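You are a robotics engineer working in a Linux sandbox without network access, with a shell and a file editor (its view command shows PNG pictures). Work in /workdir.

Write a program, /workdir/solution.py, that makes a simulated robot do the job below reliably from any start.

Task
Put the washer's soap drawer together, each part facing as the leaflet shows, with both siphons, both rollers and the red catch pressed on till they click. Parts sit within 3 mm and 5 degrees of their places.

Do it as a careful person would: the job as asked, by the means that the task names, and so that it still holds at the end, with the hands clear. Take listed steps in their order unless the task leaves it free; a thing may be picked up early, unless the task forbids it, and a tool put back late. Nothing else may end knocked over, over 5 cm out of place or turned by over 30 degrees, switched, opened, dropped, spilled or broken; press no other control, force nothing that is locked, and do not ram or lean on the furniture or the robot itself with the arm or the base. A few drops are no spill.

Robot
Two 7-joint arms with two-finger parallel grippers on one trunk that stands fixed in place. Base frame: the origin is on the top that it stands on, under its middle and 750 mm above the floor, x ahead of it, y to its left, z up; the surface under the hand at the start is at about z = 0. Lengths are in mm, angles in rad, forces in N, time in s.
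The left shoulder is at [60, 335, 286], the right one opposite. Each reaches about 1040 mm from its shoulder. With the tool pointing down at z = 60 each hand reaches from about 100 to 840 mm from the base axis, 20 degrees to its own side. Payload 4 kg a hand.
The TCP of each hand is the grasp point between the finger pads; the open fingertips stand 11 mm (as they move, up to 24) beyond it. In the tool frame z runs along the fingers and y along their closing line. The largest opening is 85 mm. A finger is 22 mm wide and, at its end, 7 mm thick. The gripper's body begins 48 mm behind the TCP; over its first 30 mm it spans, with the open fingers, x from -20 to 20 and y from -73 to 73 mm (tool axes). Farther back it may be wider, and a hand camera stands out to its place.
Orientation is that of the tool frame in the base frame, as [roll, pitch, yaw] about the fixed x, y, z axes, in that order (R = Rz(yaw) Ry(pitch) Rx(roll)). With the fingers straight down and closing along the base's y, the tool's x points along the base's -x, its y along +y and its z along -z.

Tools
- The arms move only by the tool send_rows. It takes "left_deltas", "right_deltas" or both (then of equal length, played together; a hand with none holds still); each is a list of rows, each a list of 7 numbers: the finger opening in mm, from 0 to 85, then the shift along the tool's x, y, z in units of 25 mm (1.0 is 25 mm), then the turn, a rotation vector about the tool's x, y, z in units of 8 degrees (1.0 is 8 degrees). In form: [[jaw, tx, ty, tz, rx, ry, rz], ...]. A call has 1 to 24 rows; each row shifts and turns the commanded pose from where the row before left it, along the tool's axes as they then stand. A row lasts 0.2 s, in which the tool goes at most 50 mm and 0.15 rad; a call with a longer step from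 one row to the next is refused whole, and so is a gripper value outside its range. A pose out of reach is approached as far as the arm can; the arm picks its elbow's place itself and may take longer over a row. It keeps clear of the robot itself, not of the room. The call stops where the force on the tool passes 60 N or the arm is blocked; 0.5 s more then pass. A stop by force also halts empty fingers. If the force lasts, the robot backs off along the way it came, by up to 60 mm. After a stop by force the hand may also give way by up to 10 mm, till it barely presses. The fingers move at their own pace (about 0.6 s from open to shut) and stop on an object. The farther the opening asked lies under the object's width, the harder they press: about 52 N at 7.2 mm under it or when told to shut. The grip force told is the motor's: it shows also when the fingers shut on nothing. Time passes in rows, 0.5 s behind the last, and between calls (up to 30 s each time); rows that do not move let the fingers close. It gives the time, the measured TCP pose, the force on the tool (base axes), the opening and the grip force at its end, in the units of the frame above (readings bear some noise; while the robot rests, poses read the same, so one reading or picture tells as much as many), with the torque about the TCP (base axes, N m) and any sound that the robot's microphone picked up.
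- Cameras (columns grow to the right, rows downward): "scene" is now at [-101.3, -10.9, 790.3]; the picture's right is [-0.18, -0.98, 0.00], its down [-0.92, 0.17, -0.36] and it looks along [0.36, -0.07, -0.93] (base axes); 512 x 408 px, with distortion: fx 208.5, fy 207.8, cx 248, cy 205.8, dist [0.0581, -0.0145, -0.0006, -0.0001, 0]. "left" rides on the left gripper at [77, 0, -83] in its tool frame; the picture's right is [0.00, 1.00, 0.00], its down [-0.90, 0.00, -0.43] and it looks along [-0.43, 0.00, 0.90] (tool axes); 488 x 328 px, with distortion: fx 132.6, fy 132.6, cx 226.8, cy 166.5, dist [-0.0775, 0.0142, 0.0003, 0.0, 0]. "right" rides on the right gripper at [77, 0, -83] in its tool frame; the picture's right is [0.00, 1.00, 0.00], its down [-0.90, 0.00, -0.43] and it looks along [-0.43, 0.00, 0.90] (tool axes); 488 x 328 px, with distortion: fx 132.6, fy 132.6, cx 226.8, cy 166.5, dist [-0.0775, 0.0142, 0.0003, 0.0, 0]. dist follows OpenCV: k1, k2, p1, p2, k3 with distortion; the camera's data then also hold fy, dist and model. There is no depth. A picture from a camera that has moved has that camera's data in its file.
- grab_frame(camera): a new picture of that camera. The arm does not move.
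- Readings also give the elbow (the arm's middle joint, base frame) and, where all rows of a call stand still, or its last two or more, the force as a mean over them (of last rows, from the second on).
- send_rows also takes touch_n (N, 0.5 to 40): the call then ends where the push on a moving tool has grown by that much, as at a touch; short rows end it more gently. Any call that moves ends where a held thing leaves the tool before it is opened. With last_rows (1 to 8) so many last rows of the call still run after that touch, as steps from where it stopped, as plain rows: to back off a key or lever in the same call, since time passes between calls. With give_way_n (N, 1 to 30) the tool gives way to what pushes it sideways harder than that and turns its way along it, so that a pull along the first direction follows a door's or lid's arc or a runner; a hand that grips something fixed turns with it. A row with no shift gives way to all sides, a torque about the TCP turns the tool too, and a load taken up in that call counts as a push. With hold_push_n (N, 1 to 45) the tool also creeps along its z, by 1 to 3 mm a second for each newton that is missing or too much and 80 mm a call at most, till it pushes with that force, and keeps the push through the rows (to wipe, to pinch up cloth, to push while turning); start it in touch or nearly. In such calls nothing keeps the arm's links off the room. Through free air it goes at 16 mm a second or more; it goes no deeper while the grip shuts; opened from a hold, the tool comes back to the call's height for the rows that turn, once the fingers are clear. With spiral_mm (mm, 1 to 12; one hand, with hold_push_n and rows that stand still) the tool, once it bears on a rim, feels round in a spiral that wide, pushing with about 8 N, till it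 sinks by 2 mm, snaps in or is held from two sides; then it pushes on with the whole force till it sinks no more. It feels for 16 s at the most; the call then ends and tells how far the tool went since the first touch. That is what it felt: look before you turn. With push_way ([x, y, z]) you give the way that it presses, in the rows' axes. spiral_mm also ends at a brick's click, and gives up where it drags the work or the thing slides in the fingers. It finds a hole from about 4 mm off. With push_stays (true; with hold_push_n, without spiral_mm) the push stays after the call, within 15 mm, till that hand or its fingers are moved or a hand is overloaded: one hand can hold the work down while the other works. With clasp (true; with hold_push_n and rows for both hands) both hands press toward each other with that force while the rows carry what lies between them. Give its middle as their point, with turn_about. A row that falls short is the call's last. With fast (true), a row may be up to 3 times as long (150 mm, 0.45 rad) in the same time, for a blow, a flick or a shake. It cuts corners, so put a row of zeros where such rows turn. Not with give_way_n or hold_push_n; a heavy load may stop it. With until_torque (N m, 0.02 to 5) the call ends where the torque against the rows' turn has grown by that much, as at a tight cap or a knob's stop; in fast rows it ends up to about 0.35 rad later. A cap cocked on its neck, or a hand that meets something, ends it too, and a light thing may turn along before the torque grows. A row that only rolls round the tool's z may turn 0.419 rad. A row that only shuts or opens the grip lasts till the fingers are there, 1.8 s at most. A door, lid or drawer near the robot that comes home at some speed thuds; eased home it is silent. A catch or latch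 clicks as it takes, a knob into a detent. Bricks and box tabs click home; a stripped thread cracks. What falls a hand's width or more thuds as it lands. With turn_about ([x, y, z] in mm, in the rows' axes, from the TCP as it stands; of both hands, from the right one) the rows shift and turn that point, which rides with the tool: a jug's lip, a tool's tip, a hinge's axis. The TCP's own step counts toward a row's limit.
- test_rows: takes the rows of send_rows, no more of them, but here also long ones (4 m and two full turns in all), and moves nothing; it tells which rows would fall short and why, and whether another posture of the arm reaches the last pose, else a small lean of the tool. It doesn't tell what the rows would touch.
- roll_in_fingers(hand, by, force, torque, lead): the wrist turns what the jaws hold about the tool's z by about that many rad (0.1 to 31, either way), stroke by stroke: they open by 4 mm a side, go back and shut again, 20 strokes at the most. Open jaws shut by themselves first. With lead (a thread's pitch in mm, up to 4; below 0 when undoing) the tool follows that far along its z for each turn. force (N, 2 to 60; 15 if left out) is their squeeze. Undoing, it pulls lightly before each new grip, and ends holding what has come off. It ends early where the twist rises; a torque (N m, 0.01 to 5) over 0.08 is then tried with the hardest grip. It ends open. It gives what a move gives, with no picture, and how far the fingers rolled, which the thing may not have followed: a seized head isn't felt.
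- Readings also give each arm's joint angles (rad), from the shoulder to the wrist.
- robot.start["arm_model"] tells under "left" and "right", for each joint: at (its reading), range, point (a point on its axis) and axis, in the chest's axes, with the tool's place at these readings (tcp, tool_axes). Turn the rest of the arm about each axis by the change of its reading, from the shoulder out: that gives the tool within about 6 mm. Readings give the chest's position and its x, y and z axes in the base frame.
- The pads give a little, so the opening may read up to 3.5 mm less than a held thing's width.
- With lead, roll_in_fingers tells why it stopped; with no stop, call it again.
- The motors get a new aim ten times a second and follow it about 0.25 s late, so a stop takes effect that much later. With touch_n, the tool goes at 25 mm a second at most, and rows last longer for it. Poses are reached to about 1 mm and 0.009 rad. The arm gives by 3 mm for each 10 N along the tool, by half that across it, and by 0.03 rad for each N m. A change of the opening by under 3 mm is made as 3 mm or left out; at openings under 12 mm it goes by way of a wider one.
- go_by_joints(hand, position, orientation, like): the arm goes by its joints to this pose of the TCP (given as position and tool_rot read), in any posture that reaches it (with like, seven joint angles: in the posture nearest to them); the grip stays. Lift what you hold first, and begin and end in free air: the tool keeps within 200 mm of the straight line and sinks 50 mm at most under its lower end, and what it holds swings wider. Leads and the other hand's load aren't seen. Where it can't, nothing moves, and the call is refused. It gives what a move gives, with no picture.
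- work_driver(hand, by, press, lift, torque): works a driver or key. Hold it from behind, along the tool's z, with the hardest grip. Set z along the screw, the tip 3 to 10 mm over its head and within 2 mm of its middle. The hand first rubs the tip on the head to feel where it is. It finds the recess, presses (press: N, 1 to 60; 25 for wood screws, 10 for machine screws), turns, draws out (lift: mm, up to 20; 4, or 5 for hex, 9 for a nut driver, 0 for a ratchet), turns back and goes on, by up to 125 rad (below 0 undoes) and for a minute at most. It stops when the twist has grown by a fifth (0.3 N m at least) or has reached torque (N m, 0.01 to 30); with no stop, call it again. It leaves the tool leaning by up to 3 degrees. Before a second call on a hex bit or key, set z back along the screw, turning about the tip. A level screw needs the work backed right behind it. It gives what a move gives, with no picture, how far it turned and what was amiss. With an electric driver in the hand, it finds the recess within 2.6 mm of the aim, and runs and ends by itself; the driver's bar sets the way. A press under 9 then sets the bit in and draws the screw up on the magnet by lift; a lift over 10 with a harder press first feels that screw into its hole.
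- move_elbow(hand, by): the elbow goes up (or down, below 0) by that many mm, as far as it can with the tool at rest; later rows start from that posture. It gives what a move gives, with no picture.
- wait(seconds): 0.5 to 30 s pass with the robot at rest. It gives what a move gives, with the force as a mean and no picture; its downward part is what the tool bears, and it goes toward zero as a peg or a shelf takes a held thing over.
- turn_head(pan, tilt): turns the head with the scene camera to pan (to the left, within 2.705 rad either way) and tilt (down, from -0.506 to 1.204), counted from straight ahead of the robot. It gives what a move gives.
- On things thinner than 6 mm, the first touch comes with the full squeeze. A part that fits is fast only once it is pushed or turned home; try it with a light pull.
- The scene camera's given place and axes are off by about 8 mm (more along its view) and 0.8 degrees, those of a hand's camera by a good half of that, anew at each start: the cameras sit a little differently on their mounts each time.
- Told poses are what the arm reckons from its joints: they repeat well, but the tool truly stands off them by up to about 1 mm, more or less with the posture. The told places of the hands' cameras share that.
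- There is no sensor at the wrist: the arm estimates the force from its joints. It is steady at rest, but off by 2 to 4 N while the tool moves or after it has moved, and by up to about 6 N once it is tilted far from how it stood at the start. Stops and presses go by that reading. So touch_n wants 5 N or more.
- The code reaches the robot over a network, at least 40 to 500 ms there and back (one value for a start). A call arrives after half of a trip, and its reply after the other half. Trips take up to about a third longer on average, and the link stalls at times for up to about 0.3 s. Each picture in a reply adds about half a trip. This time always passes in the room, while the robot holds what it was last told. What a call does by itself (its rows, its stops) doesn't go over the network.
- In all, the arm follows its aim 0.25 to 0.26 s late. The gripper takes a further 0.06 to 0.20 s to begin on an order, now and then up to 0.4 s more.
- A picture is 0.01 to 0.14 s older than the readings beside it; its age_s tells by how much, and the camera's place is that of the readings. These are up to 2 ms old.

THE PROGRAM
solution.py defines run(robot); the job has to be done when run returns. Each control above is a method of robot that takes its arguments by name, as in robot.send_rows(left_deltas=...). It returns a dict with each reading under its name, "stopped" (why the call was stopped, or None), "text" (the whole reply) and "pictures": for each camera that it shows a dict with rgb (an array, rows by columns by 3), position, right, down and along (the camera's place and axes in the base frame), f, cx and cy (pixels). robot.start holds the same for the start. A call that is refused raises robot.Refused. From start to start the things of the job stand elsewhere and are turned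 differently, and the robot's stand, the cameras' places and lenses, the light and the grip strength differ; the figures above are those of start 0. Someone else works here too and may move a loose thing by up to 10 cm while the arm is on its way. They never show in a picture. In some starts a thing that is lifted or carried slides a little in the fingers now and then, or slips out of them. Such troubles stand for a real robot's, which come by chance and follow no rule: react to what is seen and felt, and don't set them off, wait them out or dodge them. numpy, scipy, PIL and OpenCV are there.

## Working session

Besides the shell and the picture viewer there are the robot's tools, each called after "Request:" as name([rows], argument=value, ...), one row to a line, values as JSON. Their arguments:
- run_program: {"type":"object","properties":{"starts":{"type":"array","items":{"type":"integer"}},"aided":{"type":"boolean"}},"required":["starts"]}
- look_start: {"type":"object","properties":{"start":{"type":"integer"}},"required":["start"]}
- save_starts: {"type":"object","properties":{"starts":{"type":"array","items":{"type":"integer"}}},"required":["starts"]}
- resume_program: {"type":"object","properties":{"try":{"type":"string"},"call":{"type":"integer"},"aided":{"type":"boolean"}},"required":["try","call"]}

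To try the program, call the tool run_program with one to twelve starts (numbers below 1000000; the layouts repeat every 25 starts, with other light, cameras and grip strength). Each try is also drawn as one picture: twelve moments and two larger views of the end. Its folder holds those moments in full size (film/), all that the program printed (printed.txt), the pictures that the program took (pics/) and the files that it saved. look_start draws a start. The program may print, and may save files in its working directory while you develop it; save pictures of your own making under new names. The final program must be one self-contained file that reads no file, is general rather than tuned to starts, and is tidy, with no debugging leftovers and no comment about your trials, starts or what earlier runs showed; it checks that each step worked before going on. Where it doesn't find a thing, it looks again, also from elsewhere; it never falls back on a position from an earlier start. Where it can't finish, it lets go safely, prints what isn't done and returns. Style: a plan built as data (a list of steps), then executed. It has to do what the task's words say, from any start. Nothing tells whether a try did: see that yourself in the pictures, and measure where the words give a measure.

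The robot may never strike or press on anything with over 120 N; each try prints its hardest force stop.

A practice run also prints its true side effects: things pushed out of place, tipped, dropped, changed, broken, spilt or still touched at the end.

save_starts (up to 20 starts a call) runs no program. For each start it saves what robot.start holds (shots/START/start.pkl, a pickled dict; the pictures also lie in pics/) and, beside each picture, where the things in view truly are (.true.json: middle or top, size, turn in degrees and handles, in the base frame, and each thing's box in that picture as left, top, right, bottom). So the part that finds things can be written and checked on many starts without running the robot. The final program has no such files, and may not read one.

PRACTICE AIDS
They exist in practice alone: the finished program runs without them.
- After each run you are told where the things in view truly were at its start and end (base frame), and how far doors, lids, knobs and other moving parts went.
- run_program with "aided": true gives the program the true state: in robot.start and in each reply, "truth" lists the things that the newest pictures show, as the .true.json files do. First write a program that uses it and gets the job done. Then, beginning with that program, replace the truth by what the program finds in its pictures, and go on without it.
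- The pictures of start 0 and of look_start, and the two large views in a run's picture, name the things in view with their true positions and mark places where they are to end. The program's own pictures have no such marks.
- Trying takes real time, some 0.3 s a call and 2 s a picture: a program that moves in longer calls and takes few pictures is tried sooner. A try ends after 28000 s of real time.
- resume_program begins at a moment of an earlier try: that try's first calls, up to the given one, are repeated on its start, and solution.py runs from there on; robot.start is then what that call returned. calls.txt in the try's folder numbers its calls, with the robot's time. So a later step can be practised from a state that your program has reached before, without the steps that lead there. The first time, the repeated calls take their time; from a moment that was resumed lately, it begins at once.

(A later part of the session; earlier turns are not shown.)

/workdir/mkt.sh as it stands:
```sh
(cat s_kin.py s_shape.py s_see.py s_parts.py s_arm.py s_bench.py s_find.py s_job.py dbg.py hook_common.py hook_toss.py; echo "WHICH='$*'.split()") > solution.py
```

```bash
cd /workdir; grep -E "PRINT|>> take|sized|TOSSED|~~|<<<<" runs/025_start0/log.txt | sed 's/  */ /g' | cut -c1-190 | head -70
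```

```text
[130 c30] >> take softener siphon right w18.8+9 cost 0.5 tilt 10 from [234.1 221.2 4. 135.6 0. ]
[196 c45] TOSSED softener siphon 0.46
[197 c46] PRINT softener siphon: TOSSED
[214 c50] ~~MOVED softener siphon [235.0, 221.0, 24.0] -100.0 0 -> [348.0, 81.0, 20.0] -28.0 180 [0.0, 40.0]
[265 c60] sized softener siphon upset [347.3 81.4 40. -82.1 180. ]
[265 c60] >> take softener siphon right TURN w18.8+9 cost 5.6 tilt 60 from [347.3 81.4 40. -82.1 180. ]
[350 c78] ~~MOVED softener siphon [348.0, 81.0, 20.0] -28.0 180 -> [340.0, 98.0, 9.0] -152.0 90 [-2.0, 21.0]
[365 c82] sized softener siphon upset [ 330.2 116.4 9.4 -151.9 90. ]
[365 c82] >> take softener siphon right TURN w18.8+9 cost 4.5 tilt 45 from [ 330.2 116.4 9.4 -151.9 90. ]
[441 c101] ~~MOVED softener siphon [340.0, 98.0, 9.0] -152.0 90 -> [413.0, 30.0, 20.0] 160.0 0 [0.0, 40.0]
[456 c105] locate narrow gate NO v[28, 29, 30] sup 0.64 col 0.57 lin 0.68 shown 0.99 [ 368.2 -138.7 4. 77. 0. ] err [420.2 5.3 -0.5 0. 0. -3. ] tilt 0 <<<<
[456 c105] sized softener siphon usual [412.8 30.8 0. 180. 0. ]
[456 c105] >> take softener siphon left w18.8+9 cost 0.0 tilt 0 from [412.8 30.8 0. 180. 0. ]
[513 c135] >> take bleach siphon right w18.8+9 cost 0.5 tilt 10 from [249.5 310.2 4. 87.1 0. ]
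[549 c150] TOSSED bleach siphon 0.53
[550 c151] PRINT bleach siphon: TOSSED
[569 c155] ~~MOVED bleach siphon [251.0, 309.0, 24.0] -100.0 0 -> [480.0, 92.0, 10.0] -180.0 90 [-3.0, 22.0]
[584 c159] locate narrow gate NO v[41, 42, 43] sup 0.79 col 0.66 lin 0.65 shown 0.75 [ 136.2 -151.9 4. 72.7 0. ] err [ 473.5 -220.9 -0.5 -0. -0. -7.3] tilt 0 <<<<
[625 c165] locate narrow gate ok v[44, 45, 46] sup 0.80 col 0.95 lin 0.76 shown 0.47 [434.3 280.5 7.6 -99.3 5.4] err [-4.1 -2.5 3.1 -2.1 4.9 0.7] tilt 0 <<<<
[625 c165] sized bleach siphon upset [ 479. 72.1 9.4 -179.6 90. ]
[625 c165] >> take bleach siphon left TURN w40+9 cost 6.6 tilt 0 from [ 479. 72.1 9.4 -179.6 90. ]
[692 c181] ~~MOVED bleach siphon [480.0, 92.0, 10.0] -180.0 90 -> [381.0, -5.0, 10.0] -150.0 90 [-3.0, 22.0]
[707 c185] sized bleach siphon upset [ 390.1 -21.1 9.4 -149. 90. ]
[707 c185] >> take bleach siphon right TURN w18.8+9 cost 4.5 tilt 45 from [ 390.1 -21.1 9.4 -149. 90. ]
[775 c202] ~~MOVED bleach siphon [381.0, -5.0, 10.0] -150.0 90 -> [415.0, 100.0, 20.0] 64.0 0 [0.0, 40.0]
[789 c206] sized bleach siphon usual [414.6 100. 0. 90. 0. ]
[789 c206] >> take bleach siphon left w18.8+9 cost 0.0 tilt 0 from [414.6 100. 0. 90. 0. ]
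[848 c236] >> take softener cover right w11.7+9 cost 0.0 tilt 2 from [343.5 235.5 11.8 179.9 2. ]
[902 c266] >> take bleach cover left w11.7+9 cost 0.5 tilt 22 from [ 192.5 168.7 10. -102.7 21.6]
[951 c299] >> take wide gate left w4+9 cost 0.0 tilt 0 from [419.5 186.7 4. 79.8 0. ]
[981 c314] TOSSED wide gate 0.48
[982 c315] PRINT wide gate: TOSSED
[992 c318] ~~MOVED wide gate [420.0, 186.0, 42.0] -100.0 0 -> [281.0, -12.0, 2.0] -64.0 90 [0.0, 4.0]
[1043 c329] sized wide gate upset [313.4 4.2 2. -64.2 90. ]
[1043 c329] >> take wide gate left TURN w64+9 cost 4.5 tilt 45 from [313.4 4.2 2. -64.2 90. ]
[1129 c348] ~~MOVED wide gate [281.0, -12.0, 2.0] -64.0 90 -> [380.0, 65.0, 2.0] 150.0 90 [0.0, 4.0]
[1144 c352] sized wide gate upset [361.2 32.7 2. 150.3 90. ]
[1144 c352] >> take wide gate left TURN w64+9 cost 4.5 tilt 45 from [361.2 32.7 2. 150.3 90. ]
[1210 c367] ~~MOVED wide gate [380.0, 65.0, 2.0] 150.0 90 -> [240.0, 30.0, 38.0] -90.0 0 [0.0, 75.0]
[1225 c371] sized wide gate usual [239.5 30.3 0. -90.6 0. ]
[1225 c371] >> take wide gate left w4+9 cost 0.0 tilt 0 from [239.5 30.3 0. -90.6 0. ]
[1292 c403] sized narrow gate upset None
[1422 c427] locate narrow gate NO v[108, 109, 110] sup 0.63 col 0.80 lin 0.54 shown 0.47 [436.7 267.5 4. 83.2 0. ] err [ 8.1 3.1 -0.5 -0. 0. 3.2] tilt 0 <<<<
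[1454 c433] locate narrow gate NO v[111, 112, 113] sup 0.68 col 0.73 lin 0.48 shown 1.00 [ 373.2 -105.6 4. -110.6 0. ] err [386.6 5.4 -0.5 -0. -0. -10.6] tilt 0 <<<<
[1487 c439] locate narrow gate ok v[114, 115, 116] sup 0.83 col 0.59 lin 0.71 shown 1.00 [ 233.6 -224.5 4. -17.7 0. ] err [ 527.8 -111.4 -0.5 0. -0. 82.3] tilt 0 <<<<
[1522 c445] locate narrow gate NO v[117, 118, 119] sup 0.59 col 0.71 lin 0.60 shown 1.00 [ 147.3 -195.6 4. -16.9 0. ] err [ 514.4 -201.5 -0.5 0. 0. 83.1] tilt 0 <<<<
[1522 c445] sized narrow gate upset None
[1558 c451] locate narrow gate NO v[120, 121, 122] sup 0.56 col 0.65 lin 0.56 shown 1.00 [ 150.4 -196.2 4. -12.4 0. ] err [ 514.4 -198.3 -0.5 0. -0. 87.6] tilt 0 <<<<
[1593 c457] locate narrow gate ok v[123, 124, 125] sup 0.82 col 0.62 lin 0.72 shown 0.99 [ 206.3 -215.8 4. -17.5 0. ] err [ 524.1 -139.8 -0.5 -0. -0. 82.5] tilt 0 <<<<
[1628 c463] locate narrow gate NO v[126, 127, 128] sup 0.70 col 0.64 lin 0.47 shown 1.00 [ 304.2 -246.3 4. -18.6 0. ] err [537.1 -38.1 -0.5 0. 0. 81.4] tilt 0 <<<<
[1628 c463] sized narrow gate upset None
[1663 c469] locate narrow gate NO v[129, 130, 131] sup 0.77 col 0.54 lin 0.47 shown 1.00 [ 176.8 -205.5 4. 162. 0. ] err [ 519. -170.7 -0.5 -0. 0. 82. ] tilt 0 <<<<
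[1697 c475] locate narrow gate ok v[132, 133, 134] sup 0.82 col 0.61 lin 0.72 shown 0.99 [ 204.8 -215.3 4. 162.4 0. ] err [ 523.8 -141.4 -0.5 0. 0. 82.4] tilt 0 <<<<
[1732 c481] locate narrow gate NO v[135, 136, 137] sup 0.55 col 0.73 lin 0.47 shown 1.00 [ 144.7 -193.8 4. -12.5 0. ] err [ 513.1 -204.3 -0.5 -0. 0. 87.5] tilt 0 <<<<
[1732 c481] sized narrow gate upset None
[1767 c487] locate narrow gate NO v[138, 139, 140] sup 0.71 col 0.63 lin 0.45 shown 1.00 [ 305.2 -246.5 4. 161.3 0. ] err [537.1 -37.1 -0.5 -0. -0. 81.3] tilt 0 <<<<
[1801 c493] locate narrow gate ok v[141, 142, 143] sup 0.86 col 0.61 lin 0.72 shown 0.99 [ 205.3 -215.5 4. -17.8 0. ] err [ 523.9 -140.9 -0.5 -0. -0. 82.2] tilt 0 <<<<
[1836 c499] locate narrow gate NO v[144, 145, 146] sup 0.68 col 0.62 lin 0.43 shown 1.00 [ 303.5 -245.8 4. -18.3 0. ] err [536.7 -38.8 -0.5 0. -0. 81.7] tilt 0 <<<<
[1836 c499] sized narrow gate upset None
[1836 c499] PRINT narrow gate: no grasp suits its seat
[1873 c507] locate narrow gate NO v[147, 148, 149] sup 0.64 col 0.88 lin 0.42 shown 0.98 [ 368.3 -129.3 62.1 -106.9 92.5] err [410.8 4.7 57.6 92. -8.9 -6.9] tilt 0 <<<<
[1907 c513] locate narrow gate ok v[150, 151, 152] sup 0.84 col 0.62 lin 0.72 shown 0.99 [ 206.5 -215.8 4. -17.4 0. ] err [ 524. -139.6 -0.5 -0. 0. 82.6] tilt 0 <<<<
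[1942 c519] locate narrow gate NO v[153, 154, 155] sup 0.71 col 0.64 lin 0.43 shown 1.00 [ 304.5 -246.1 4. -18.2 0. ] err [536.9 -37.8 -0.5 0. -0. 81.8] tilt 0 <<<<
[1942 c519] sized narrow gate upset None
[1976 c525] locate narrow gate NO v[156, 157, 158] sup 0.57 col 0.79 lin 0.50 shown 1.00 [ 296.2 -105.6 62.6 64.8 88.2] err [399.9 -70.4 58.1 4.7 114.1 -15.2] tilt 0 <<<<
[2011 c531] locate narrow gate ok v[159, 160, 161] sup 0.83 col 0.59 lin 0.73 shown 1.00 [ 205.6 -215.5 4. 162.1 0. ] err [ 523.9 -140.6 -0.5 -0. -0. 82.1] tilt 0 <<<<
[2045 c537] locate narrow gate NO v[162, 163, 164] sup 0.70 col 0.65 lin 0.44 shown 1.00 [ 304.8 -246.2 4. -18. 0. ] err [536.8 -37.6 -0.5 -0. -0. 82. ] tilt 0 <<<<
[2045 c537] sized narrow gate upset None
[2079 c543] locate narrow gate NO v[165, 166, 167] sup 0.55 col 0.79 lin 0.50 shown 1.00 [ 298.1 -102.2 64.6 62.1 90.9] err [396.3 -69.2 60.1 13.6 117.3 -17.9] tilt 0 <<<<
[2114 c549] locate narrow gate ok v[168, 169, 170] sup 0.83 col 0.62 lin 0.71 shown 0.99 [ 204.8 -215.2 4. -17. 0. ] err [ 523.7 -141.4 -0.5 -0. -0. 83. ] tilt 0 <<<<
```

```bash
cd /workdir && grep -E "PRINT|>> take|sized|~~|<<<<" runs/025_start11/log.txt | sed 's/  */ /g' | cut -c1-170 | head -100
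```

```text
[126 c31] >> take softener siphon right w18.8+9 cost 0.0 tilt 0 from [ 296.7 181.6 4. -114.6 0. ]
[183 c47] PRINT softener siphon: TOSSED
[200 c51] ~~MOVED softener siphon [297.0, 182.0, 24.0] -89.0 0 -> [308.0, 7.0, 10.0] -169.0 90 [-4.0, 23.0]
[250 c61] sized softener siphon upset [303.6 26.4 9.4 11.9 90. ]
[250 c61] >> take softener siphon left TURN w18.8+9 cost 0.0 tilt 0 from [303.6 26.4 9.4 11.9 90. ]
[308 c76] ~~MOVED softener siphon [308.0, 7.0, 10.0] -169.0 90 -> [415.0, 64.0, 10.0] 90.0 90 [-4.0, 23.0]
[322 c80] sized softener siphon upset [435.4 64.5 9.4 -89.5 90. ]
[322 c80] >> take softener siphon right TURN w18.8+9 cost 4.5 tilt 45 from [435.4 64.5 9.4 -89.5 90. ]
[396 c98] ~~MOVED softener siphon [415.0, 64.0, 10.0] 90.0 90 -> [450.0, 65.0, 20.0] -46.0 0 [0.0, 40.0]
[410 c102] sized softener siphon usual [ 450. 64.8 0. -180. 0. ]
[410 c102] >> take softener siphon left w18.8+9 cost 0.0 tilt 0 from [ 450. 64.8 0. -180. 0. ]
[464 c129] >> take bleach siphon right w18.8+9 cost 0.0 tilt 0 from [ 294.7 271.5 4. -159.2 0. ]
[501 c145] PRINT bleach siphon: TOSSED
[519 c149] ~~MOVED bleach siphon [296.0, 272.0, 24.0] -89.0 0 -> [298.0, 187.0, 14.0] -98.0 90 [3.0, 25.0]
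[569 c159] sized bleach siphon upset [278.6 189.2 13.4 82. 90. ]
[569 c159] >> take bleach siphon right TURN w18.8+9 cost 4.6 tilt 45 from [278.6 189.2 13.4 82. 90. ]
[646 c179] ~~MOVED bleach siphon [298.0, 187.0, 14.0] -98.0 90 -> [450.0, 30.0, 20.0] -109.0 180 [0.0, 40.0]
[660 c183] sized bleach siphon upset [450.1 29.2 40. -42.8 180. ]
[660 c183] >> take bleach siphon right TURN w18.8+9 cost 5.0 tilt 60 from [450.1 29.2 40. -42.8 180. ]
[750 c204] ~~MOVED bleach siphon [450.0, 30.0, 20.0] -109.0 180 -> [309.0, 65.0, 10.0] 90.0 90 [-2.0, 21.0]
[764 c208] sized bleach siphon upset [289. 65. 9.4 44.8 90. ]
[764 c208] >> take bleach siphon left TURN w18.8+9 cost 4.5 tilt 45 from [289. 65. 9.4 44.8 90. ]
[824 c223] ~~MOVED bleach siphon [309.0, 65.0, 10.0] 90.0 90 -> [415.0, 64.0, 20.0] -78.0 0 [0.0, 40.0]
[838 c227] sized bleach siphon usual [ 414.7 64. 0. -150. 0. ]
[838 c227] >> take bleach siphon left w18.8+9 cost 0.0 tilt 0 from [ 414.7 64. 0. -150. 0. ]
[890 c255] >> take softener cover left w11.7+9 cost 0.5 tilt 5 from [407.7 286.6 14. -58.2 5. ]
[932 c286] >> take bleach cover left w11.7+9 cost 0.0 tilt 1 from [394.1 163. 12.6 125.2 1. ]
[980 c315] >> take wide gate left w4+9 cost 0.0 tilt 0 from [485.6 183.8 4. 90.4 0. ]
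[1009 c331] PRINT wide gate: TOSSED
[1017 c334] ~~MOVED wide gate [485.0, 184.0, 42.0] -89.0 0 -> [478.0, 1.0, 2.0] 31.0 90 [0.0, 4.0]
[1064 c344] sized wide gate upset [458.5 32.2 2. 31.2 90. ]
[1064 c344] >> take wide gate right TURN w26+9 cost 9.5 tilt 30 from [458.5 32.2 2. 31.2 90. ]
[1131 c362] ~~MOVED wide gate [478.0, 1.0, 2.0] 31.0 90 -> [487.0, 65.0, 38.0] 90.0 0 [0.0, 75.0]
[1145 c366] sized wide gate usual [486.5 64.5 0. 89.5 0. ]
[1145 c366] >> take wide gate left w4+9 cost 0.0 tilt 0 from [486.5 64.5 0. 89.5 0. ]
[1198 c392] >> take narrow gate left w4+9 cost 0.0 tilt 0 from [482.7 275.1 4. -88.9 0. ]
[1221 c407] PRINT narrow gate: TOSSED
[1234 c411] ~~MOVED narrow gate [484.0, 276.0, 42.0] -89.0 0 -> [455.0, 4.0, 25.0] 164.0 52 [0.0, 50.0]
[1248 c415] locate narrow gate NO v[99, 100, 101] sup 0.71 col 0.76 lin 0.44 shown 1.00 [371.4 -87.9 4. 4.2 0. ] err [ 55.1 111.4 16.5 0. -0. 20.2] tilt 52 <<<<
[1279 c422] locate narrow gate NO v[102, 103, 104] sup 0.76 col 0.68 lin 0.35 shown 1.00 [417.6 -43.8 10.2 -86.4 4.2] err [ 22.7 56.2 22.7 2.4 4.4 -70.4] tilt 52 <<<<
[1312 c428] locate narrow gate NO v[105, 106, 107] sup 0.55 col 0.82 lin 0.43 shown 1.00 [ 215.6 -188. 64.3 95.1 91.7] err [177.3 250.5 76.8 78.1 -55.7 -68.9] tilt 52 <<<
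[1346 c434] locate narrow gate NO v[108, 109, 110] sup 0.44 col 0.94 lin 0.43 shown 0.87 [465.6 35.3 2. -4.3 90. ] err [ -1.5 -33. 14.5 12.4 -121.1 11.7] tilt 52 <<<<
[1377 c440] locate narrow gate NO v[111, 112, 113] sup 0.63 col 1.04 lin 0.60 shown 0.55 [463.7 30.5 2. -16.8 90. ] err [ -1.1 -27.9 14.5 0.9 126.9 -0.8] tilt 52 <<<<
[1409 c446] locate narrow gate NO v[114, 115, 116] sup 0.67 col 0.65 lin 0.44 shown 0.70 [437. -81.6 0. 112.2 0. ] err [ -6.3 87.2 12.5 -0. -0. -51.8] tilt 52 <<<<
[1442 c452] locate narrow gate NO v[117, 118, 119] sup 0.80 col 0.66 lin 0.37 shown 0.58 [ 432.3 -138.8 0. -86.4 0. ] err [-17.5 143.5 12.5 -0. 0. -70.4] tilt 52 <<<<
[1474 c458] locate narrow gate ok v[120, 121, 122] sup 0.89 col 0.60 lin 0.66 shown 0.72 [427.9 -65.4 0. 99.3 0. ] err [ 6.9 74.2 12.5 0. -0. -64.7] tilt 52 <<<<
[1506 c464] locate narrow gate NO v[123, 124, 125] sup 0.65 col 0.62 lin 0.59 shown 0.98 [288.8 -34.3 4. 10.8 0. ] err [149.2 82.7 16.5 -0. -0. 26.8] tilt 52 <<<<
[1506 c464] sized narrow gate upset None
[1538 c470] locate tray ok v[126, 127, 128] sup 0.68 col 1.37 lin 0.75 shown 0.66 [381.8 223.7 0. 91.3 0. ] err [ 5.2 -4.3 0. 0. -0. 0.3] tilt 0 <<<<
[1538 c470] locate narrow gate NO v[126, 127, 128] sup 0.55 col 0.64 lin 0.73 shown 1.00 [262.4 -38.5 4. 1.7 0. ] err [173.4 93.9 16.5 -0. 0. 17.7] tilt 52 <<<<
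[1575 c477] confirm tray ok v[129, 130, 131] sup 0.62 col 1.34 lin 0.88 shown 0.74 [384. 224. 0. 91.2 0. ] err [ 5. -2. 0. -0. 0. 0.2] tilt 0 <<<<
[1575 c477] locate narrow gate NO v[129, 130, 131] sup 0.67 col 0.67 lin 0.41 shown 1.00 [420.4 -45. 6.9 -91.8 6.3] err [ 19.7 56.6 19.4 3.8 6.2 -75.8] tilt 52 <<<<
[1608 c483] locate narrow gate NO v[132, 133, 134] sup 0.67 col 0.79 lin 0.44 shown 1.00 [ 214.9 -189.5 62.4 96.4 89.8] err [177.5 252.2 74.9 79.5 -51.1 -67.6] tilt 52 <<
[1642 c489] locate narrow gate NO v[135, 136, 137] sup 0.77 col 0.60 lin 0.41 shown 0.72 [438.1 -78.9 0. 108.7 0. ] err [ -6.6 84.4 12.5 0. 0. -55.3] tilt 52 <<<<
[1674 c495] locate narrow gate NO v[138, 139, 140] sup 0.41 col 0.92 lin 0.43 shown 0.87 [466. 35.6 2. -4.9 90. ] err [ -1.9 -33.4 14.5 11.8 -121.5 11.1] tilt 52 <<<<
[1706 c501] locate narrow gate NO v[141, 142, 143] sup 0.71 col 1.08 lin 0.54 shown 0.56 [466.7 38.6 8.7 -17.3 80. ] err [ -1.7 -36.5 21.2 -0.2 114.6 -1.3] tilt 52 <<<<
[1738 c507] locate narrow gate ok v[144, 145, 146] sup 0.86 col 0.61 lin 0.27 shown 0.72 [ 430.3 -136. 0. 75.5 0. ] err [-14.8 141.4 12.5 -0. -0. -88.5] tilt 52 <<<<
[1770 c513] locate narrow gate NO v[147, 148, 149] sup 0.59 col 0.79 lin 0.52 shown 0.93 [326.2 -98. 61.2 -0.8 2.9] err [ 95.7 133.5 73.7 3.1 -2.9 15.2] tilt 52 <<<<
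[1770 c513] sized narrow gate upset None
[1803 c519] locate narrow gate NO v[150, 151, 152] sup 0.62 col 0.61 lin 0.54 shown 0.96 [ 327.3 -97.4 59.5 -179.7 3.6] err [ 94.8 132.6 72. -1.6 -3.3 16.3] tilt 52 <<<<
[1838 c526] locate narrow gate NO v[153, 154, 155] sup 0.60 col 0.68 lin 0.48 shown 1.00 [344.8 -64.1 19.7 96.6 96.7] err [ 87.2 95.8 32.2 84.8 -55.5 -67.4] tilt 52 <<<<
[1871 c532] locate narrow gate NO v[156, 157, 158] sup 0.57 col 0.78 lin 0.42 shown 1.00 [ 213.7 -194.8 62. 89.6 96.7] err [177.1 257.6 74.5 83.2 -60.4 -74.4] tilt 52 <<<
[1904 c538] locate narrow gate NO v[159, 160, 161] sup 0.75 col 0.62 lin 0.37 shown 0.70 [ 442.4 -156.9 0. 119.2 0. ] err [-32.2 158.1 12.5 -0. 0. -44.8] tilt 52 <<<<
[1936 c544] locate narrow gate NO v[162, 163, 164] sup 0.78 col 0.67 lin 0.62 shown 0.44 [410.3 -80.6 71.2 -87.3 93.5] err [ 19.6 93.7 83.7 55.8 87.7 -71.3] tilt 52 <<<<
[1969 c550] locate narrow gate NO v[165, 166, 167] sup 0.42 col 0.94 lin 0.44 shown 0.87 [465.2 35.3 2. -3.8 90. ] err [ -1.2 -32.9 14.5 12.9 -120.8 12.2] tilt 52 <<<<
[2000 c556] locate narrow gate NO v[168, 169, 170] sup 0.71 col 1.11 lin 0.52 shown 0.56 [467. 36.8 7.3 -18.4 75.5] err [ -2.5 -34.9 19.8 -1.7 107.9 -2.4] tilt 52 <<<<
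[2032 c562] locate narrow gate ok v[171, 172, 173] sup 0.82 col 0.59 lin 0.60 shown 0.70 [419.9 -37.7 4. -82. 0. ] err [ 22.2 49.8 16.5 -0. -0. -66. ] tilt 52 <<<<
[2063 c568] locate narrow gate NO v[174, 175, 176] sup 0.70 col 0.79 lin 0.58 shown 1.00 [365.7 -26.1 4. 8.3 0. ] err [77.5 53.5 16.5 0. 0. 24.3] tilt 52 <<<<
[2063 c568] sized narrow gate upset None
[2095 c574] locate narrow gate NO v[177, 178, 179] sup 0.55 col 0.60 lin 0.74 shown 0.99 [ 269.4 -35.7 4. -171.7 0. ] err [167.5 89.3 16.5 0. 0. 24.3] tilt 52 <<<<
[2132 c581] locate narrow gate NO v[180, 181, 182] sup 0.65 col 0.71 lin 0.51 shown 1.00 [346.4 -59.1 33.2 95.4 105.6] err [ 87. 90.6 45.7 92.1 -61.3 -68.6] tilt 52 <<<<
[2164 c587] locate narrow gate NO v[183, 184, 185] sup 0.59 col 0.77 lin 0.44 shown 1.00 [ 214.9 -189.6 62.2 96.4 89.7] err [177.5 252.3 74.7 79.4 -51.1 -67.6] tilt 52 <<
[2198 c593] locate narrow gate NO v[186, 187, 188] sup 0.39 col 0.98 lin 0.43 shown 0.87 [466.7 31.8 2. -5.8 90. ] err [ -3.6 -30. 14.5 10.9 -121.9 10.2] tilt 52 <<<<
[2229 c599] locate narrow gate NO v[189, 190, 191] sup 0.68 col 0.60 lin 0.41 shown 0.70 [439.1 -85.5 0. -71.8 0. ] err [ -9.4 90.4 12.5 0. 0. -55.8] tilt 52 <<<<
[2262 c605] locate narrow gate NO v[192, 193, 194] sup 0.60 col 1.04 lin 0.60 shown 0.55 [464.1 30.7 2. -15.5 90. ] err [ -1.4 -28.2 14.5 0.6 -127. 0.5] tilt 52 <<<<
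[2293 c611] locate narrow gate ok v[195, 196, 197] sup 0.85 col 0.78 lin 0.54 shown 0.45 [419.3 -57.6 59. -84.8 88.4] err [ 17.3 69. 71.5 54.9 83.8 -68.8] tilt 52 <<<<
[2325 c617] locate narrow gate NO v[198, 199, 200] sup 0.73 col 0.78 lin 0.51 shown 1.00 [366. -26.5 4. 10.4 0. ] err [77.1 53.9 16.5 0. -0. 26.4] tilt 52 <<<<
[2325 c617] sized narrow gate upset None
[2357 c623] locate narrow gate NO v[201, 202, 203] sup 0.70 col 0.57 lin 0.72 shown 0.97 [250.6 -35.3 4. 4.7 0. ] err [185.6 94.1 16.5 -0. -0. 20.7] tilt 52 <<<<
[2392 c630] locate narrow gate NO v[204, 205, 206] sup 0.71 col 0.62 lin 0.43 shown 1.00 [416.1 -57.1 10.5 -84.8 83.2] err [ 20.6 69.5 23. 57.8 76.9 -68.8] tilt 52 <<<<
[2424 c636] locate narrow gate NO v[207, 208, 209] sup 0.59 col 0.83 lin 0.44 shown 1.00 [ 215.4 -187.8 64.7 94.6 94.8] err [177.4 250.4 77.2 79.8 -58.7 -69.4] tilt 52 <<
[2457 c642] locate narrow gate NO v[210, 211, 212] sup 0.45 col 0.96 lin 0.44 shown 0.87 [465.3 34.7 2. -4.2 90. ] err [ -1.4 -32.3 14.5 12.5 -121.1 11.8] tilt 52 <<<<
[2488 c648] locate narrow gate ok v[213, 214, 215] sup 0.81 col 0.56 lin 0.27 shown 0.73 [ 440.1 -154.2 0. -65.1 0. ] err [-29.3 156.2 12.5 -0. -0. -49.1] tilt 52 <<<<
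[2521 c654] locate narrow gate NO v[216, 217, 218] sup 0.61 col 0.74 lin 0.54 shown 0.99 [ 332.1 -203.1 -2. 0. 3.3] err [ 61.1 233. 10.5 1.9 4.3 16. ] tilt 52 <<<<
[2521 c654] sized narrow gate upset None
[2521 c654] PRINT narrow gate: no grasp suits its seat
[2556 c662] locate narrow gate NO v[219, 220, 221] sup 0.61 col 0.63 lin 0.52 shown 1.00 [ 334.1 -201. 4. -177.9 0. ] err [ 59.7 230.3 16.5 -0. -0. 18.1] tilt 52 <<<<
[2589 c668] locate narrow gate NO v[222, 223, 224] sup 0.72 col 0.79 lin 0.43 shown 1.00 [ 215.5 -189.5 64.1 96.1 92.5] err [176.9 252. 76.6 81.9 -52.6 -67.9] tilt 52 <<<
[2622 c674] locate narrow gate NO v[225, 226, 227] sup 0.75 col 0.68 lin 0.38 shown 1.00 [417.7 -42.4 10. -86. 5.2] err [ 23. 54.9 22.5 1. 6. -70. ] tilt 52 <<<<
[2655 c680] locate narrow gate NO v[228, 229, 230] sup 0.70 col 0.63 lin 0.44 shown 0.68 [ 449.9 -165.3 4. 119.6 0. ] err [-41.8 164.1 16.5 -0. 0. -44.4] tilt 52 <<<<
[2687 c686] locate narrow gate NO v[231, 232, 233] sup 0.68 col 0.60 lin 0.46 shown 0.66 [ 434.3 -174. 26. -94.7 17.4] err [-29.1 176.8 38.5 19. 6.2 -78.7] tilt 52 <<<<
[2720 c692] locate narrow gate NO v[234, 235, 236] sup 0.45 col 0.96 lin 0.43 shown 0.87 [465.1 34.8 2. -4.2 90. ] err [ -1.2 -32.4 14.5 12.5 -121.1 11.8] tilt 52 <<<<
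[2751 c698] locate narrow gate NO v[237, 238, 239] sup 0.76 col 1.08 lin 0.53 shown 0.56 [467.5 39.1 9.2 -18.4 74.4] err [ -2.4 -37.2 21.7 -2.4 106.3 -2.4] tilt 52 <<<<
[2783 c704] locate narrow gate NO v[240, 241, 242] sup 0.79 col 0.56 lin 0.59 shown 0.70 [419.1 -31.1 4. -80.1 0. ] err [ 24.8 43.7 16.5 -0. -0. -64.1] tilt 52 <<<<
[2783 c704] PRINT narrow gate: the narrow gate is nowhere to be seen
[2783 c704] >> take left roller right w24+9 cost 1.5 tilt 10 from [ 368.8 -331.1 4. -34.6 0. ]
[2820 c719] PRINT left roller: TOSSED
[2844 c726] locate narrow gate NO v[246, 247, 248] sup 0.67 col 0.67 lin 0.62 shown 0.99 [ 295.3 -157.1 -1.8 3.5 4.5] err [109.1 198.9 10.7 0.9 -6.3 19.5] tilt 52 <<<<
[2883 c732] locate narrow gate NO v[249, 250, 251] sup 0.50 col 0.77 lin 0.59 shown 0.99 [ 428.3 -172.1 69.1 -83.3 105.7] err [-22.9 176.7 81.6 68.1 98.8 -67.3] tilt 52 <
[2883 c732] sized left roller usual [ 426.9 -215.5 0. -29.2 0. ]
```

```bash
cd /workdir; ls; wc -l s_*.py dbg.py
```

```text
bak3
bak4
bak5
body0.pkl
body1.pkl
c1.py
c2.py
c3.py
c4.py
c5.py
c6.py
d1.py
d2.py
dbg.py
dev.py
ed.py
f1.py
f1_far.pkl
f1_near.pkl
f1a.txt
f1b.txt
f2.py
f3.py
f4.py
f5.py
f6.py
f7.pkl
f7.py
fell.py
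fk.py
g1.py
g2.py
he24.pkl
hook_common.py
hook_data.py
hook_toss.py
k1.py
k2.py
k3.py
lib0.py
log.txt
m_body.py
m_body2.py
m_body3.py
m_parts.py
m_trim.py
m_trim2.py
main.py
meas.py
mk.sh
mkt.sh
o.png
ov.py
pics
runs
s_arm.py
s_bench.py
s_find.py
s_job.py
s_kin.py
s_parts.py
s_see.py
s_shape.py
shots
sm.py
solution.py
start0
t1.py
t2.py
t3.py
t4.py
t5.py
tab.py
tools.py
v
  170 s_arm.py
  274 s_bench.py
  253 s_find.py
  282 s_job.py
  139 s_kin.py
  114 s_parts.py
  300 s_see.py
  192 s_shape.py
  112 dbg.py
 1836 total
```

```bash
cd /workdir; cat s_find.py
```

```text
# ---------------------------------------------------------------- finding things

SIDES = ((-120, 200, 0), (0, 200, 0), (120, 200, 0))
CLOSE_SIDES = ((-120, 165, 0), (0, 165, 0), (120, 165, 0))
CALIBRATION_SIDES = ((-120, 200, 0), (-40, 150, 50), (40, 220, -70), (120, 150, 0))
SWEEP = [np.array([x, y, 0.0]) for x, y in ((330, 0), (330, 300), (330, -300), (330, -560), (330, 540),
                                            (560, 330), (560, -400))]
STRAY = 130             # how far outside the work area a part is looked for


class Missing(Trouble):
    """A thing can't be found anywhere on the table."""


def look(bench, arm, picture=None):
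    """The view of a hand's camera from where it is."""
    picture = picture or arm.call(arm.robot.grab_frame, camera=arm.name)["pictures"][arm.name]
    own, other = list(zip(*balls_now(arm))), list(zip(*balls_now(bench.other(arm))))
    limbs = [(centre, radius + 8) for centre, radius in own[:LINK_BALLS] + other]
    return View(picture, arm.lens, arm.tool, arm.opening, limbs)


def camera_poses(arm, target, turn, height, aside):
    """Tool poses, the best first, that show the target from one side; turn 0 looks away from the shoulder."""
    outward = np.degrees(np.arctan2(*(target - arm.shoulder)[1::-1]))
    return np.array([flat(*target[:2], height + more, outward + 180 + turn + extra) @ POINTING_DOWN
                     @ frame((0.25 * (height + more + 60) - 77, -aside, 0))
                     for more in (0, 70) for extra in (0, 20, -20, 45, -45)])


def look_round(bench, target, sides=SIDES, arm=None):
    """Views of a place from several sides, each given as (turn, height, shift aside)."""
    def costs(arm):
        return [bench.strain(arm, tools)[1] + np.arange(len(tools)) / 2
                for tools in (camera_poses(arm, target, *side) for side in sides)]

    arm = arm or min(bench.arms, key=lambda arm: np.min(costs(arm), 1).sum() + 30 * bool(arm.load)
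                     + np.linalg.norm(target - arm.shoulder) / 100)
    views = []
    for side, cost in zip(sides, costs(arm)):
        if cost.min() < HOPELESS:
            with contextlib.suppress(Trouble):
                bench.travel(arm, camera_poses(arm, target, *side)[cost.argmin()])
                views.append(look(bench, arm))
    return views


def in_front(bench, thing, *ignoring):
    """What may hide the thing from a camera."""
    return [*bench.standing(thing, *bench.trays, *ignoring), *(held for arm in bench.arms if arm.load is not thing for held in arm.held())]


def maps_for(bench, thing, views):
    """Each view with its evidence for the thing, blank on what is known to be something else.

    A part that has fallen may lie on top of others; then only those of its own colour are blanked.
    """
    ignoring = [] if thing.colour in ("grey", "slate", "paper") else [bench.body]
    if thing.upset:
        ignoring = [bench.body, *(part for part in bench.parts.values() if part.colour != thing.colour
                                  and not {part.colour, thing.colour} <= {"grey", "slate", "black"})]
    others = in_front(bench, thing, *ignoring)
    if thing.kind is TRAYS:
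        others += [(tray.shape, tray.pose) for tray in bench.trays if tray is not thing and tray.pose is not None]
    return [(view, *view.evidence(thing.colour, others)) for view in views]


def about_middle(thing, pose, turn):
    """The pose turned about the thing's middle, in the base's axes."""
    middle = frame(carry(pose, thing.shape.middle))
    return middle @ turn @ inv(middle) @ pose


def nearest_up(kind, pose):
    """Of the directions that point up when a thing rests, the one that does so most nearly in this pose."""
    return max(((pose @ turned("z", turn))[:3, :3] @ rest[2, :3] for rest in kind.rests for turn in kind.alike), key=lambda up: up[2])


def levelled(bench, thing, pose):
    """The nearest pose in which the thing can rest."""
    kind = thing.kind
    if kind.lean < 1 or thing.upset:
        pose = about_middle(thing, pose, frame(turn=Rotation.align_vectors(UP, nearest_up(kind, pose))[0].as_matrix()))
    low, high = kind.heights
    if (high == FLOOR or thing.upset) and all(tray.pose is not None for tray in bench.trays):
        middle = carry(pose, thing.shape.middle) * (1, 1, 0)
        low = high = FLOOR * any(base.pose is not None and base.shape.gap(carry(inv(base.pose), middle)) < 1
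                                 for base in (*bench.trays, bench.body))
    foot = foot_of(thing.shape, pose)
    return raised(pose, np.clip(foot, low, high) - foot)


def refine(bench, thing, pose, views, windows):
    """Fits a resting thing to the pictures, from a pose near its own."""
    kind, pose = thing.kind, levelled(bench, thing, pose)
    spread = STANDING if thing.upset else np.array([20, 20, 0.05 + np.ptp(kind.heights) ** 2 / 32, kind.lean, kind.lean, 20])
    if not all(view.lens.mount.any() for view in views):
        spread = np.maximum(spread, MOUNT_SPREAD)
    pose, support = fit(thing.shape, pose, views, spread, windows, in_front(bench, thing), frame(carry(pose, thing.shape.middle)))
    return levelled(bench, thing, pose), support


def best_fall(bench, thing, guesses, views, maps):
    """The best fit of a part that rests in one of its ways or is propped on something; guesses are (pose, odds)."""
    shape, others, fits = thing.shape, in_front(bench, thing), []
    for (guess, odds), windows in itertools.product(guesses, (NARROW, WIDE[1:])):
        fits.append((*refine(bench, thing, guess, views, windows), odds))
        pose, support = fit(shape, guess, views, FREE, windows, others)
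        propped = any(other.gap(carry(inv(place) @ pose, shape.points)).min() < 4 for other, place in bench.standing(thing))
        if propped and nearest_up(thing.kind, pose)[2] > 0.9 and foot_of(shape, pose) > -3:
            fits.append((pose, support, odds - 0.2))
    poses, supports, odds = (np.array(column) for column in zip(*fits))
    counts = np.array([sum(len(view.trace(shape, pose, others)[0]) for view in views) for pose in poses])
    best = (merit(shape, poses, maps) + 2 * (supports - 0.4) * counts / counts.max(initial=1) + odds).argmax()
    return poses[best], supports[best]


def convincing(thing, pose, support, maps):
    """Whether a fitted pose is borne out well enough; large things go by their edges alone."""
    colour, lined, shown = (share[0] for share in agreement(thing.shape, pose[None], maps))
    if thing.kind in (BODIES, LEAFLETS):
        exact = thing.kind is BODIES and all(view.lens.mount.any() for view, *_ in maps)
        return support > (0.65 if exact else 0.35) and lined > (0.25 if thing.kind is BODIES else 0.33) * shown > 0.03
    least = 0.5 if not thing.upset else 0.8 if thing.colour in ("grey", "slate") else 0.6
    return shown > 0.15 and (support > least and colour > 0.3 * shown or support > 0.85 and colour > -0.1 * shown)


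def locate(bench, thing, views):
    """Searches the views for a thing, and notes its pose if they show it."""
    kind, shape = thing.kind, thing.shape
    maps, ground = maps_for(bench, thing, views), TABLE
    if thing is bench.leaflet:
        ground = ground[np.abs(np.linalg.norm(ground - bench.body.pose[:3, 3], axis=1) - 310) < 120]
    elif bench.leaflet.pose is not None:
        x, y, _ = carry(LEAFLET_LEAN @ inv(bench.leaflet.pose), ground).T
        ground = ground[y < np.where(np.abs(x) < 210, 0, WALL_BEHIND_LEAFLET)]
    if kind.holds and all(tray.pose is not None for tray in bench.trays):
        area = bench.work_area()
        ground = ground[[cv2.pointPolygonTest(area, (x, y), True) > -STRAY for x, y, _ in ground]]
    poses = search(shape, maps, kind.rests[0], kind.heights, ground, kind.yaws, 5)
    if len(kind.alike) == 1 and kind.yaws == (0, 360):
        poses += [about_middle(thing, pose, turned("z", 180)) for pose in poses[:2]]
    if thing.upset:
        layers = [((0, 12), ground, 3)]
        if bench.body.pose is not None:
            layers.append(((40, 60), TABLE[(np.abs(carry(inv(bench.body.pose), TABLE)) < (105, 105, 1)).all(1)], 2))
        poses += [pose for rest in kind.rests for heights, under, count in layers
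                  for pose in search(shape, maps, rest, heights, under, kind.yaws, count)]
        guesses = [(pose, 0) for pose in poses] + ([] if thing.pose is None else [(thing.pose, 0.1)])
        pose, support = best_fall(bench, thing, guesses, views, maps)
    else:
        fits = [refine(bench, thing, pose, views, WIDE[1:]) for pose in poses]
        merits = merit(shape, np.array([pose for pose, _ in fits]), maps) + [support for _, support in fits]
        pose, support = fits[merits.argmax()]
    if convincing(thing, pose, support, maps):
        bench.note(thing, pose)
    elif thing.upset:
        bench.lose(thing)


def confirm(bench, thing, views):
    """Refines a thing's pose from views that show it; loses it if it isn't there. Tells whether it still is."""
    pose, support = max((refine(bench, thing, thing.pose, views, windows) for windows in (NARROW, WIDE)), key=lambda fit: fit[1])
    if convincing(thing, pose, support, maps_for(bench, thing, views)):
        bench.note(thing, pose)
    else:
        bench.lose(thing)
    return thing.pose is not None


def take_stock(bench, views):
    """Checks the loose things that the views should show, and searches for those that aren't known."""
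    loose = [part for step, part in bench.parts.items() if step not in bench.seated]
    loose = [part for part in loose if all(arm.load is not part for arm in bench.arms)]
    things = [bench.body]
    if all(arm.lens.mount.any() for arm in bench.arms):
        things += [*bench.trays, *sorted(loose, key=lambda part: -part.shape.radius)]
    for thing in things:
        if thing.pose is not None and not thing.upset:
            points = carry(thing.pose, thing.shape.points)
            near = [view for view in views if np.linalg.norm(points.mean(0) - view.pose[:3, 3]) < 420]
            if sum(view.shows(points, in_front(bench, thing)).mean() for view in near) > 1.2:
                confirm(bench, thing, views)
    for thing in things:
        if thing.pose is None:
            locate(bench, thing, views)


def seek(bench, thing):
    """Looks for a thing where it last was, and then all over the table."""
    places = SWEEP if thing.last is None else [thing.last, *sorted(SWEEP, key=lambda place: np.linalg.norm(place - thing.last))]
    for place in places:
        if thing.pose is not None:
            return
        views = look_round(bench, place)
        if views:
            take_stock(bench, views)
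    if thing.pose is None:
        raise Missing(f"the {thing.name} is nowhere to be seen")


def size_up(bench, part):
    """Looks closely at how a part lies that may have fallen, and whether that is as usual."""
    kind, views = part.kind, look_round(bench, carry(part.pose, part.shape.middle) * (1, 1, 0), CLOSE_SIDES)
    if views:
        take_stock(bench, views)
        locate(bench, part, views)
    if part.pose is not None and lean_of(part.pose) < kind.lean + 3 and foot_of(part.shape, part.pose) < kind.heights[1] + 2.5:
        part.upset = False
        part.pose = levelled(bench, part, part.pose)


def calibrate(bench, arm):
    """Learns how a hand's camera sits and sees, from views of the drawer body; gives those views."""
    for _ in range(3):
        seek(bench, bench.body)
        views = look_round(bench, bench.body.pose[:3, 3], CALIBRATION_SIDES, arm)
        if len(views) > 1:
            pose, support = fit(BODY, bench.body.pose, views, STANDING, WIDEST, calibrate=True)
            if support > 0.78:
                bench.note(bench.body, levelled(bench, bench.body, pose))
                arm.lens.learn_table(views, bench.standing())
                return views
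        arm.lens.mount = np.zeros(6)
        bench.lose(bench.body)
    raise Trouble(f"the {arm.name} camera doesn't make out the drawer body")


def find_landmarks(bench, views):
    """Searches the views for the drawer body and the leaflet near it; tells whether they show both."""
    locate(bench, bench.body, views)
    if bench.body.pose is not None:
        locate(bench, bench.leaflet, views)
    return bench.leaflet.pose is not None


def survey(bench, start):
    """Gets to know the table and the cameras."""
    views = [look(bench, arm, start["pictures"].get(arm.name)) for arm in bench.arms]
    for arm, view in zip(bench.arms, views):
        arm.lens.learn_table([view], [])
    lookouts = [(230, 0.3), (260, 0.8), (200, -0.2)]
    while not find_landmarks(bench, views) and lookouts:
        reach, aside = lookouts.pop(0)
        for arm in bench.arms:
            views += look_round(bench, np.array([reach, aside * arm.shoulder[1], 0]), ((0, 310, 0),), arm)
    views += [view for arm in bench.arms for view in calibrate(bench, arm)]
    for thing in (bench.leaflet, *bench.trays):
        locate(bench, thing, views)
    close = [view for tray in bench.trays if tray.pose is not None for view in look_round(bench, tray.pose[:3, 3])]
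    take_stock(bench, close + views[-8::2])
```

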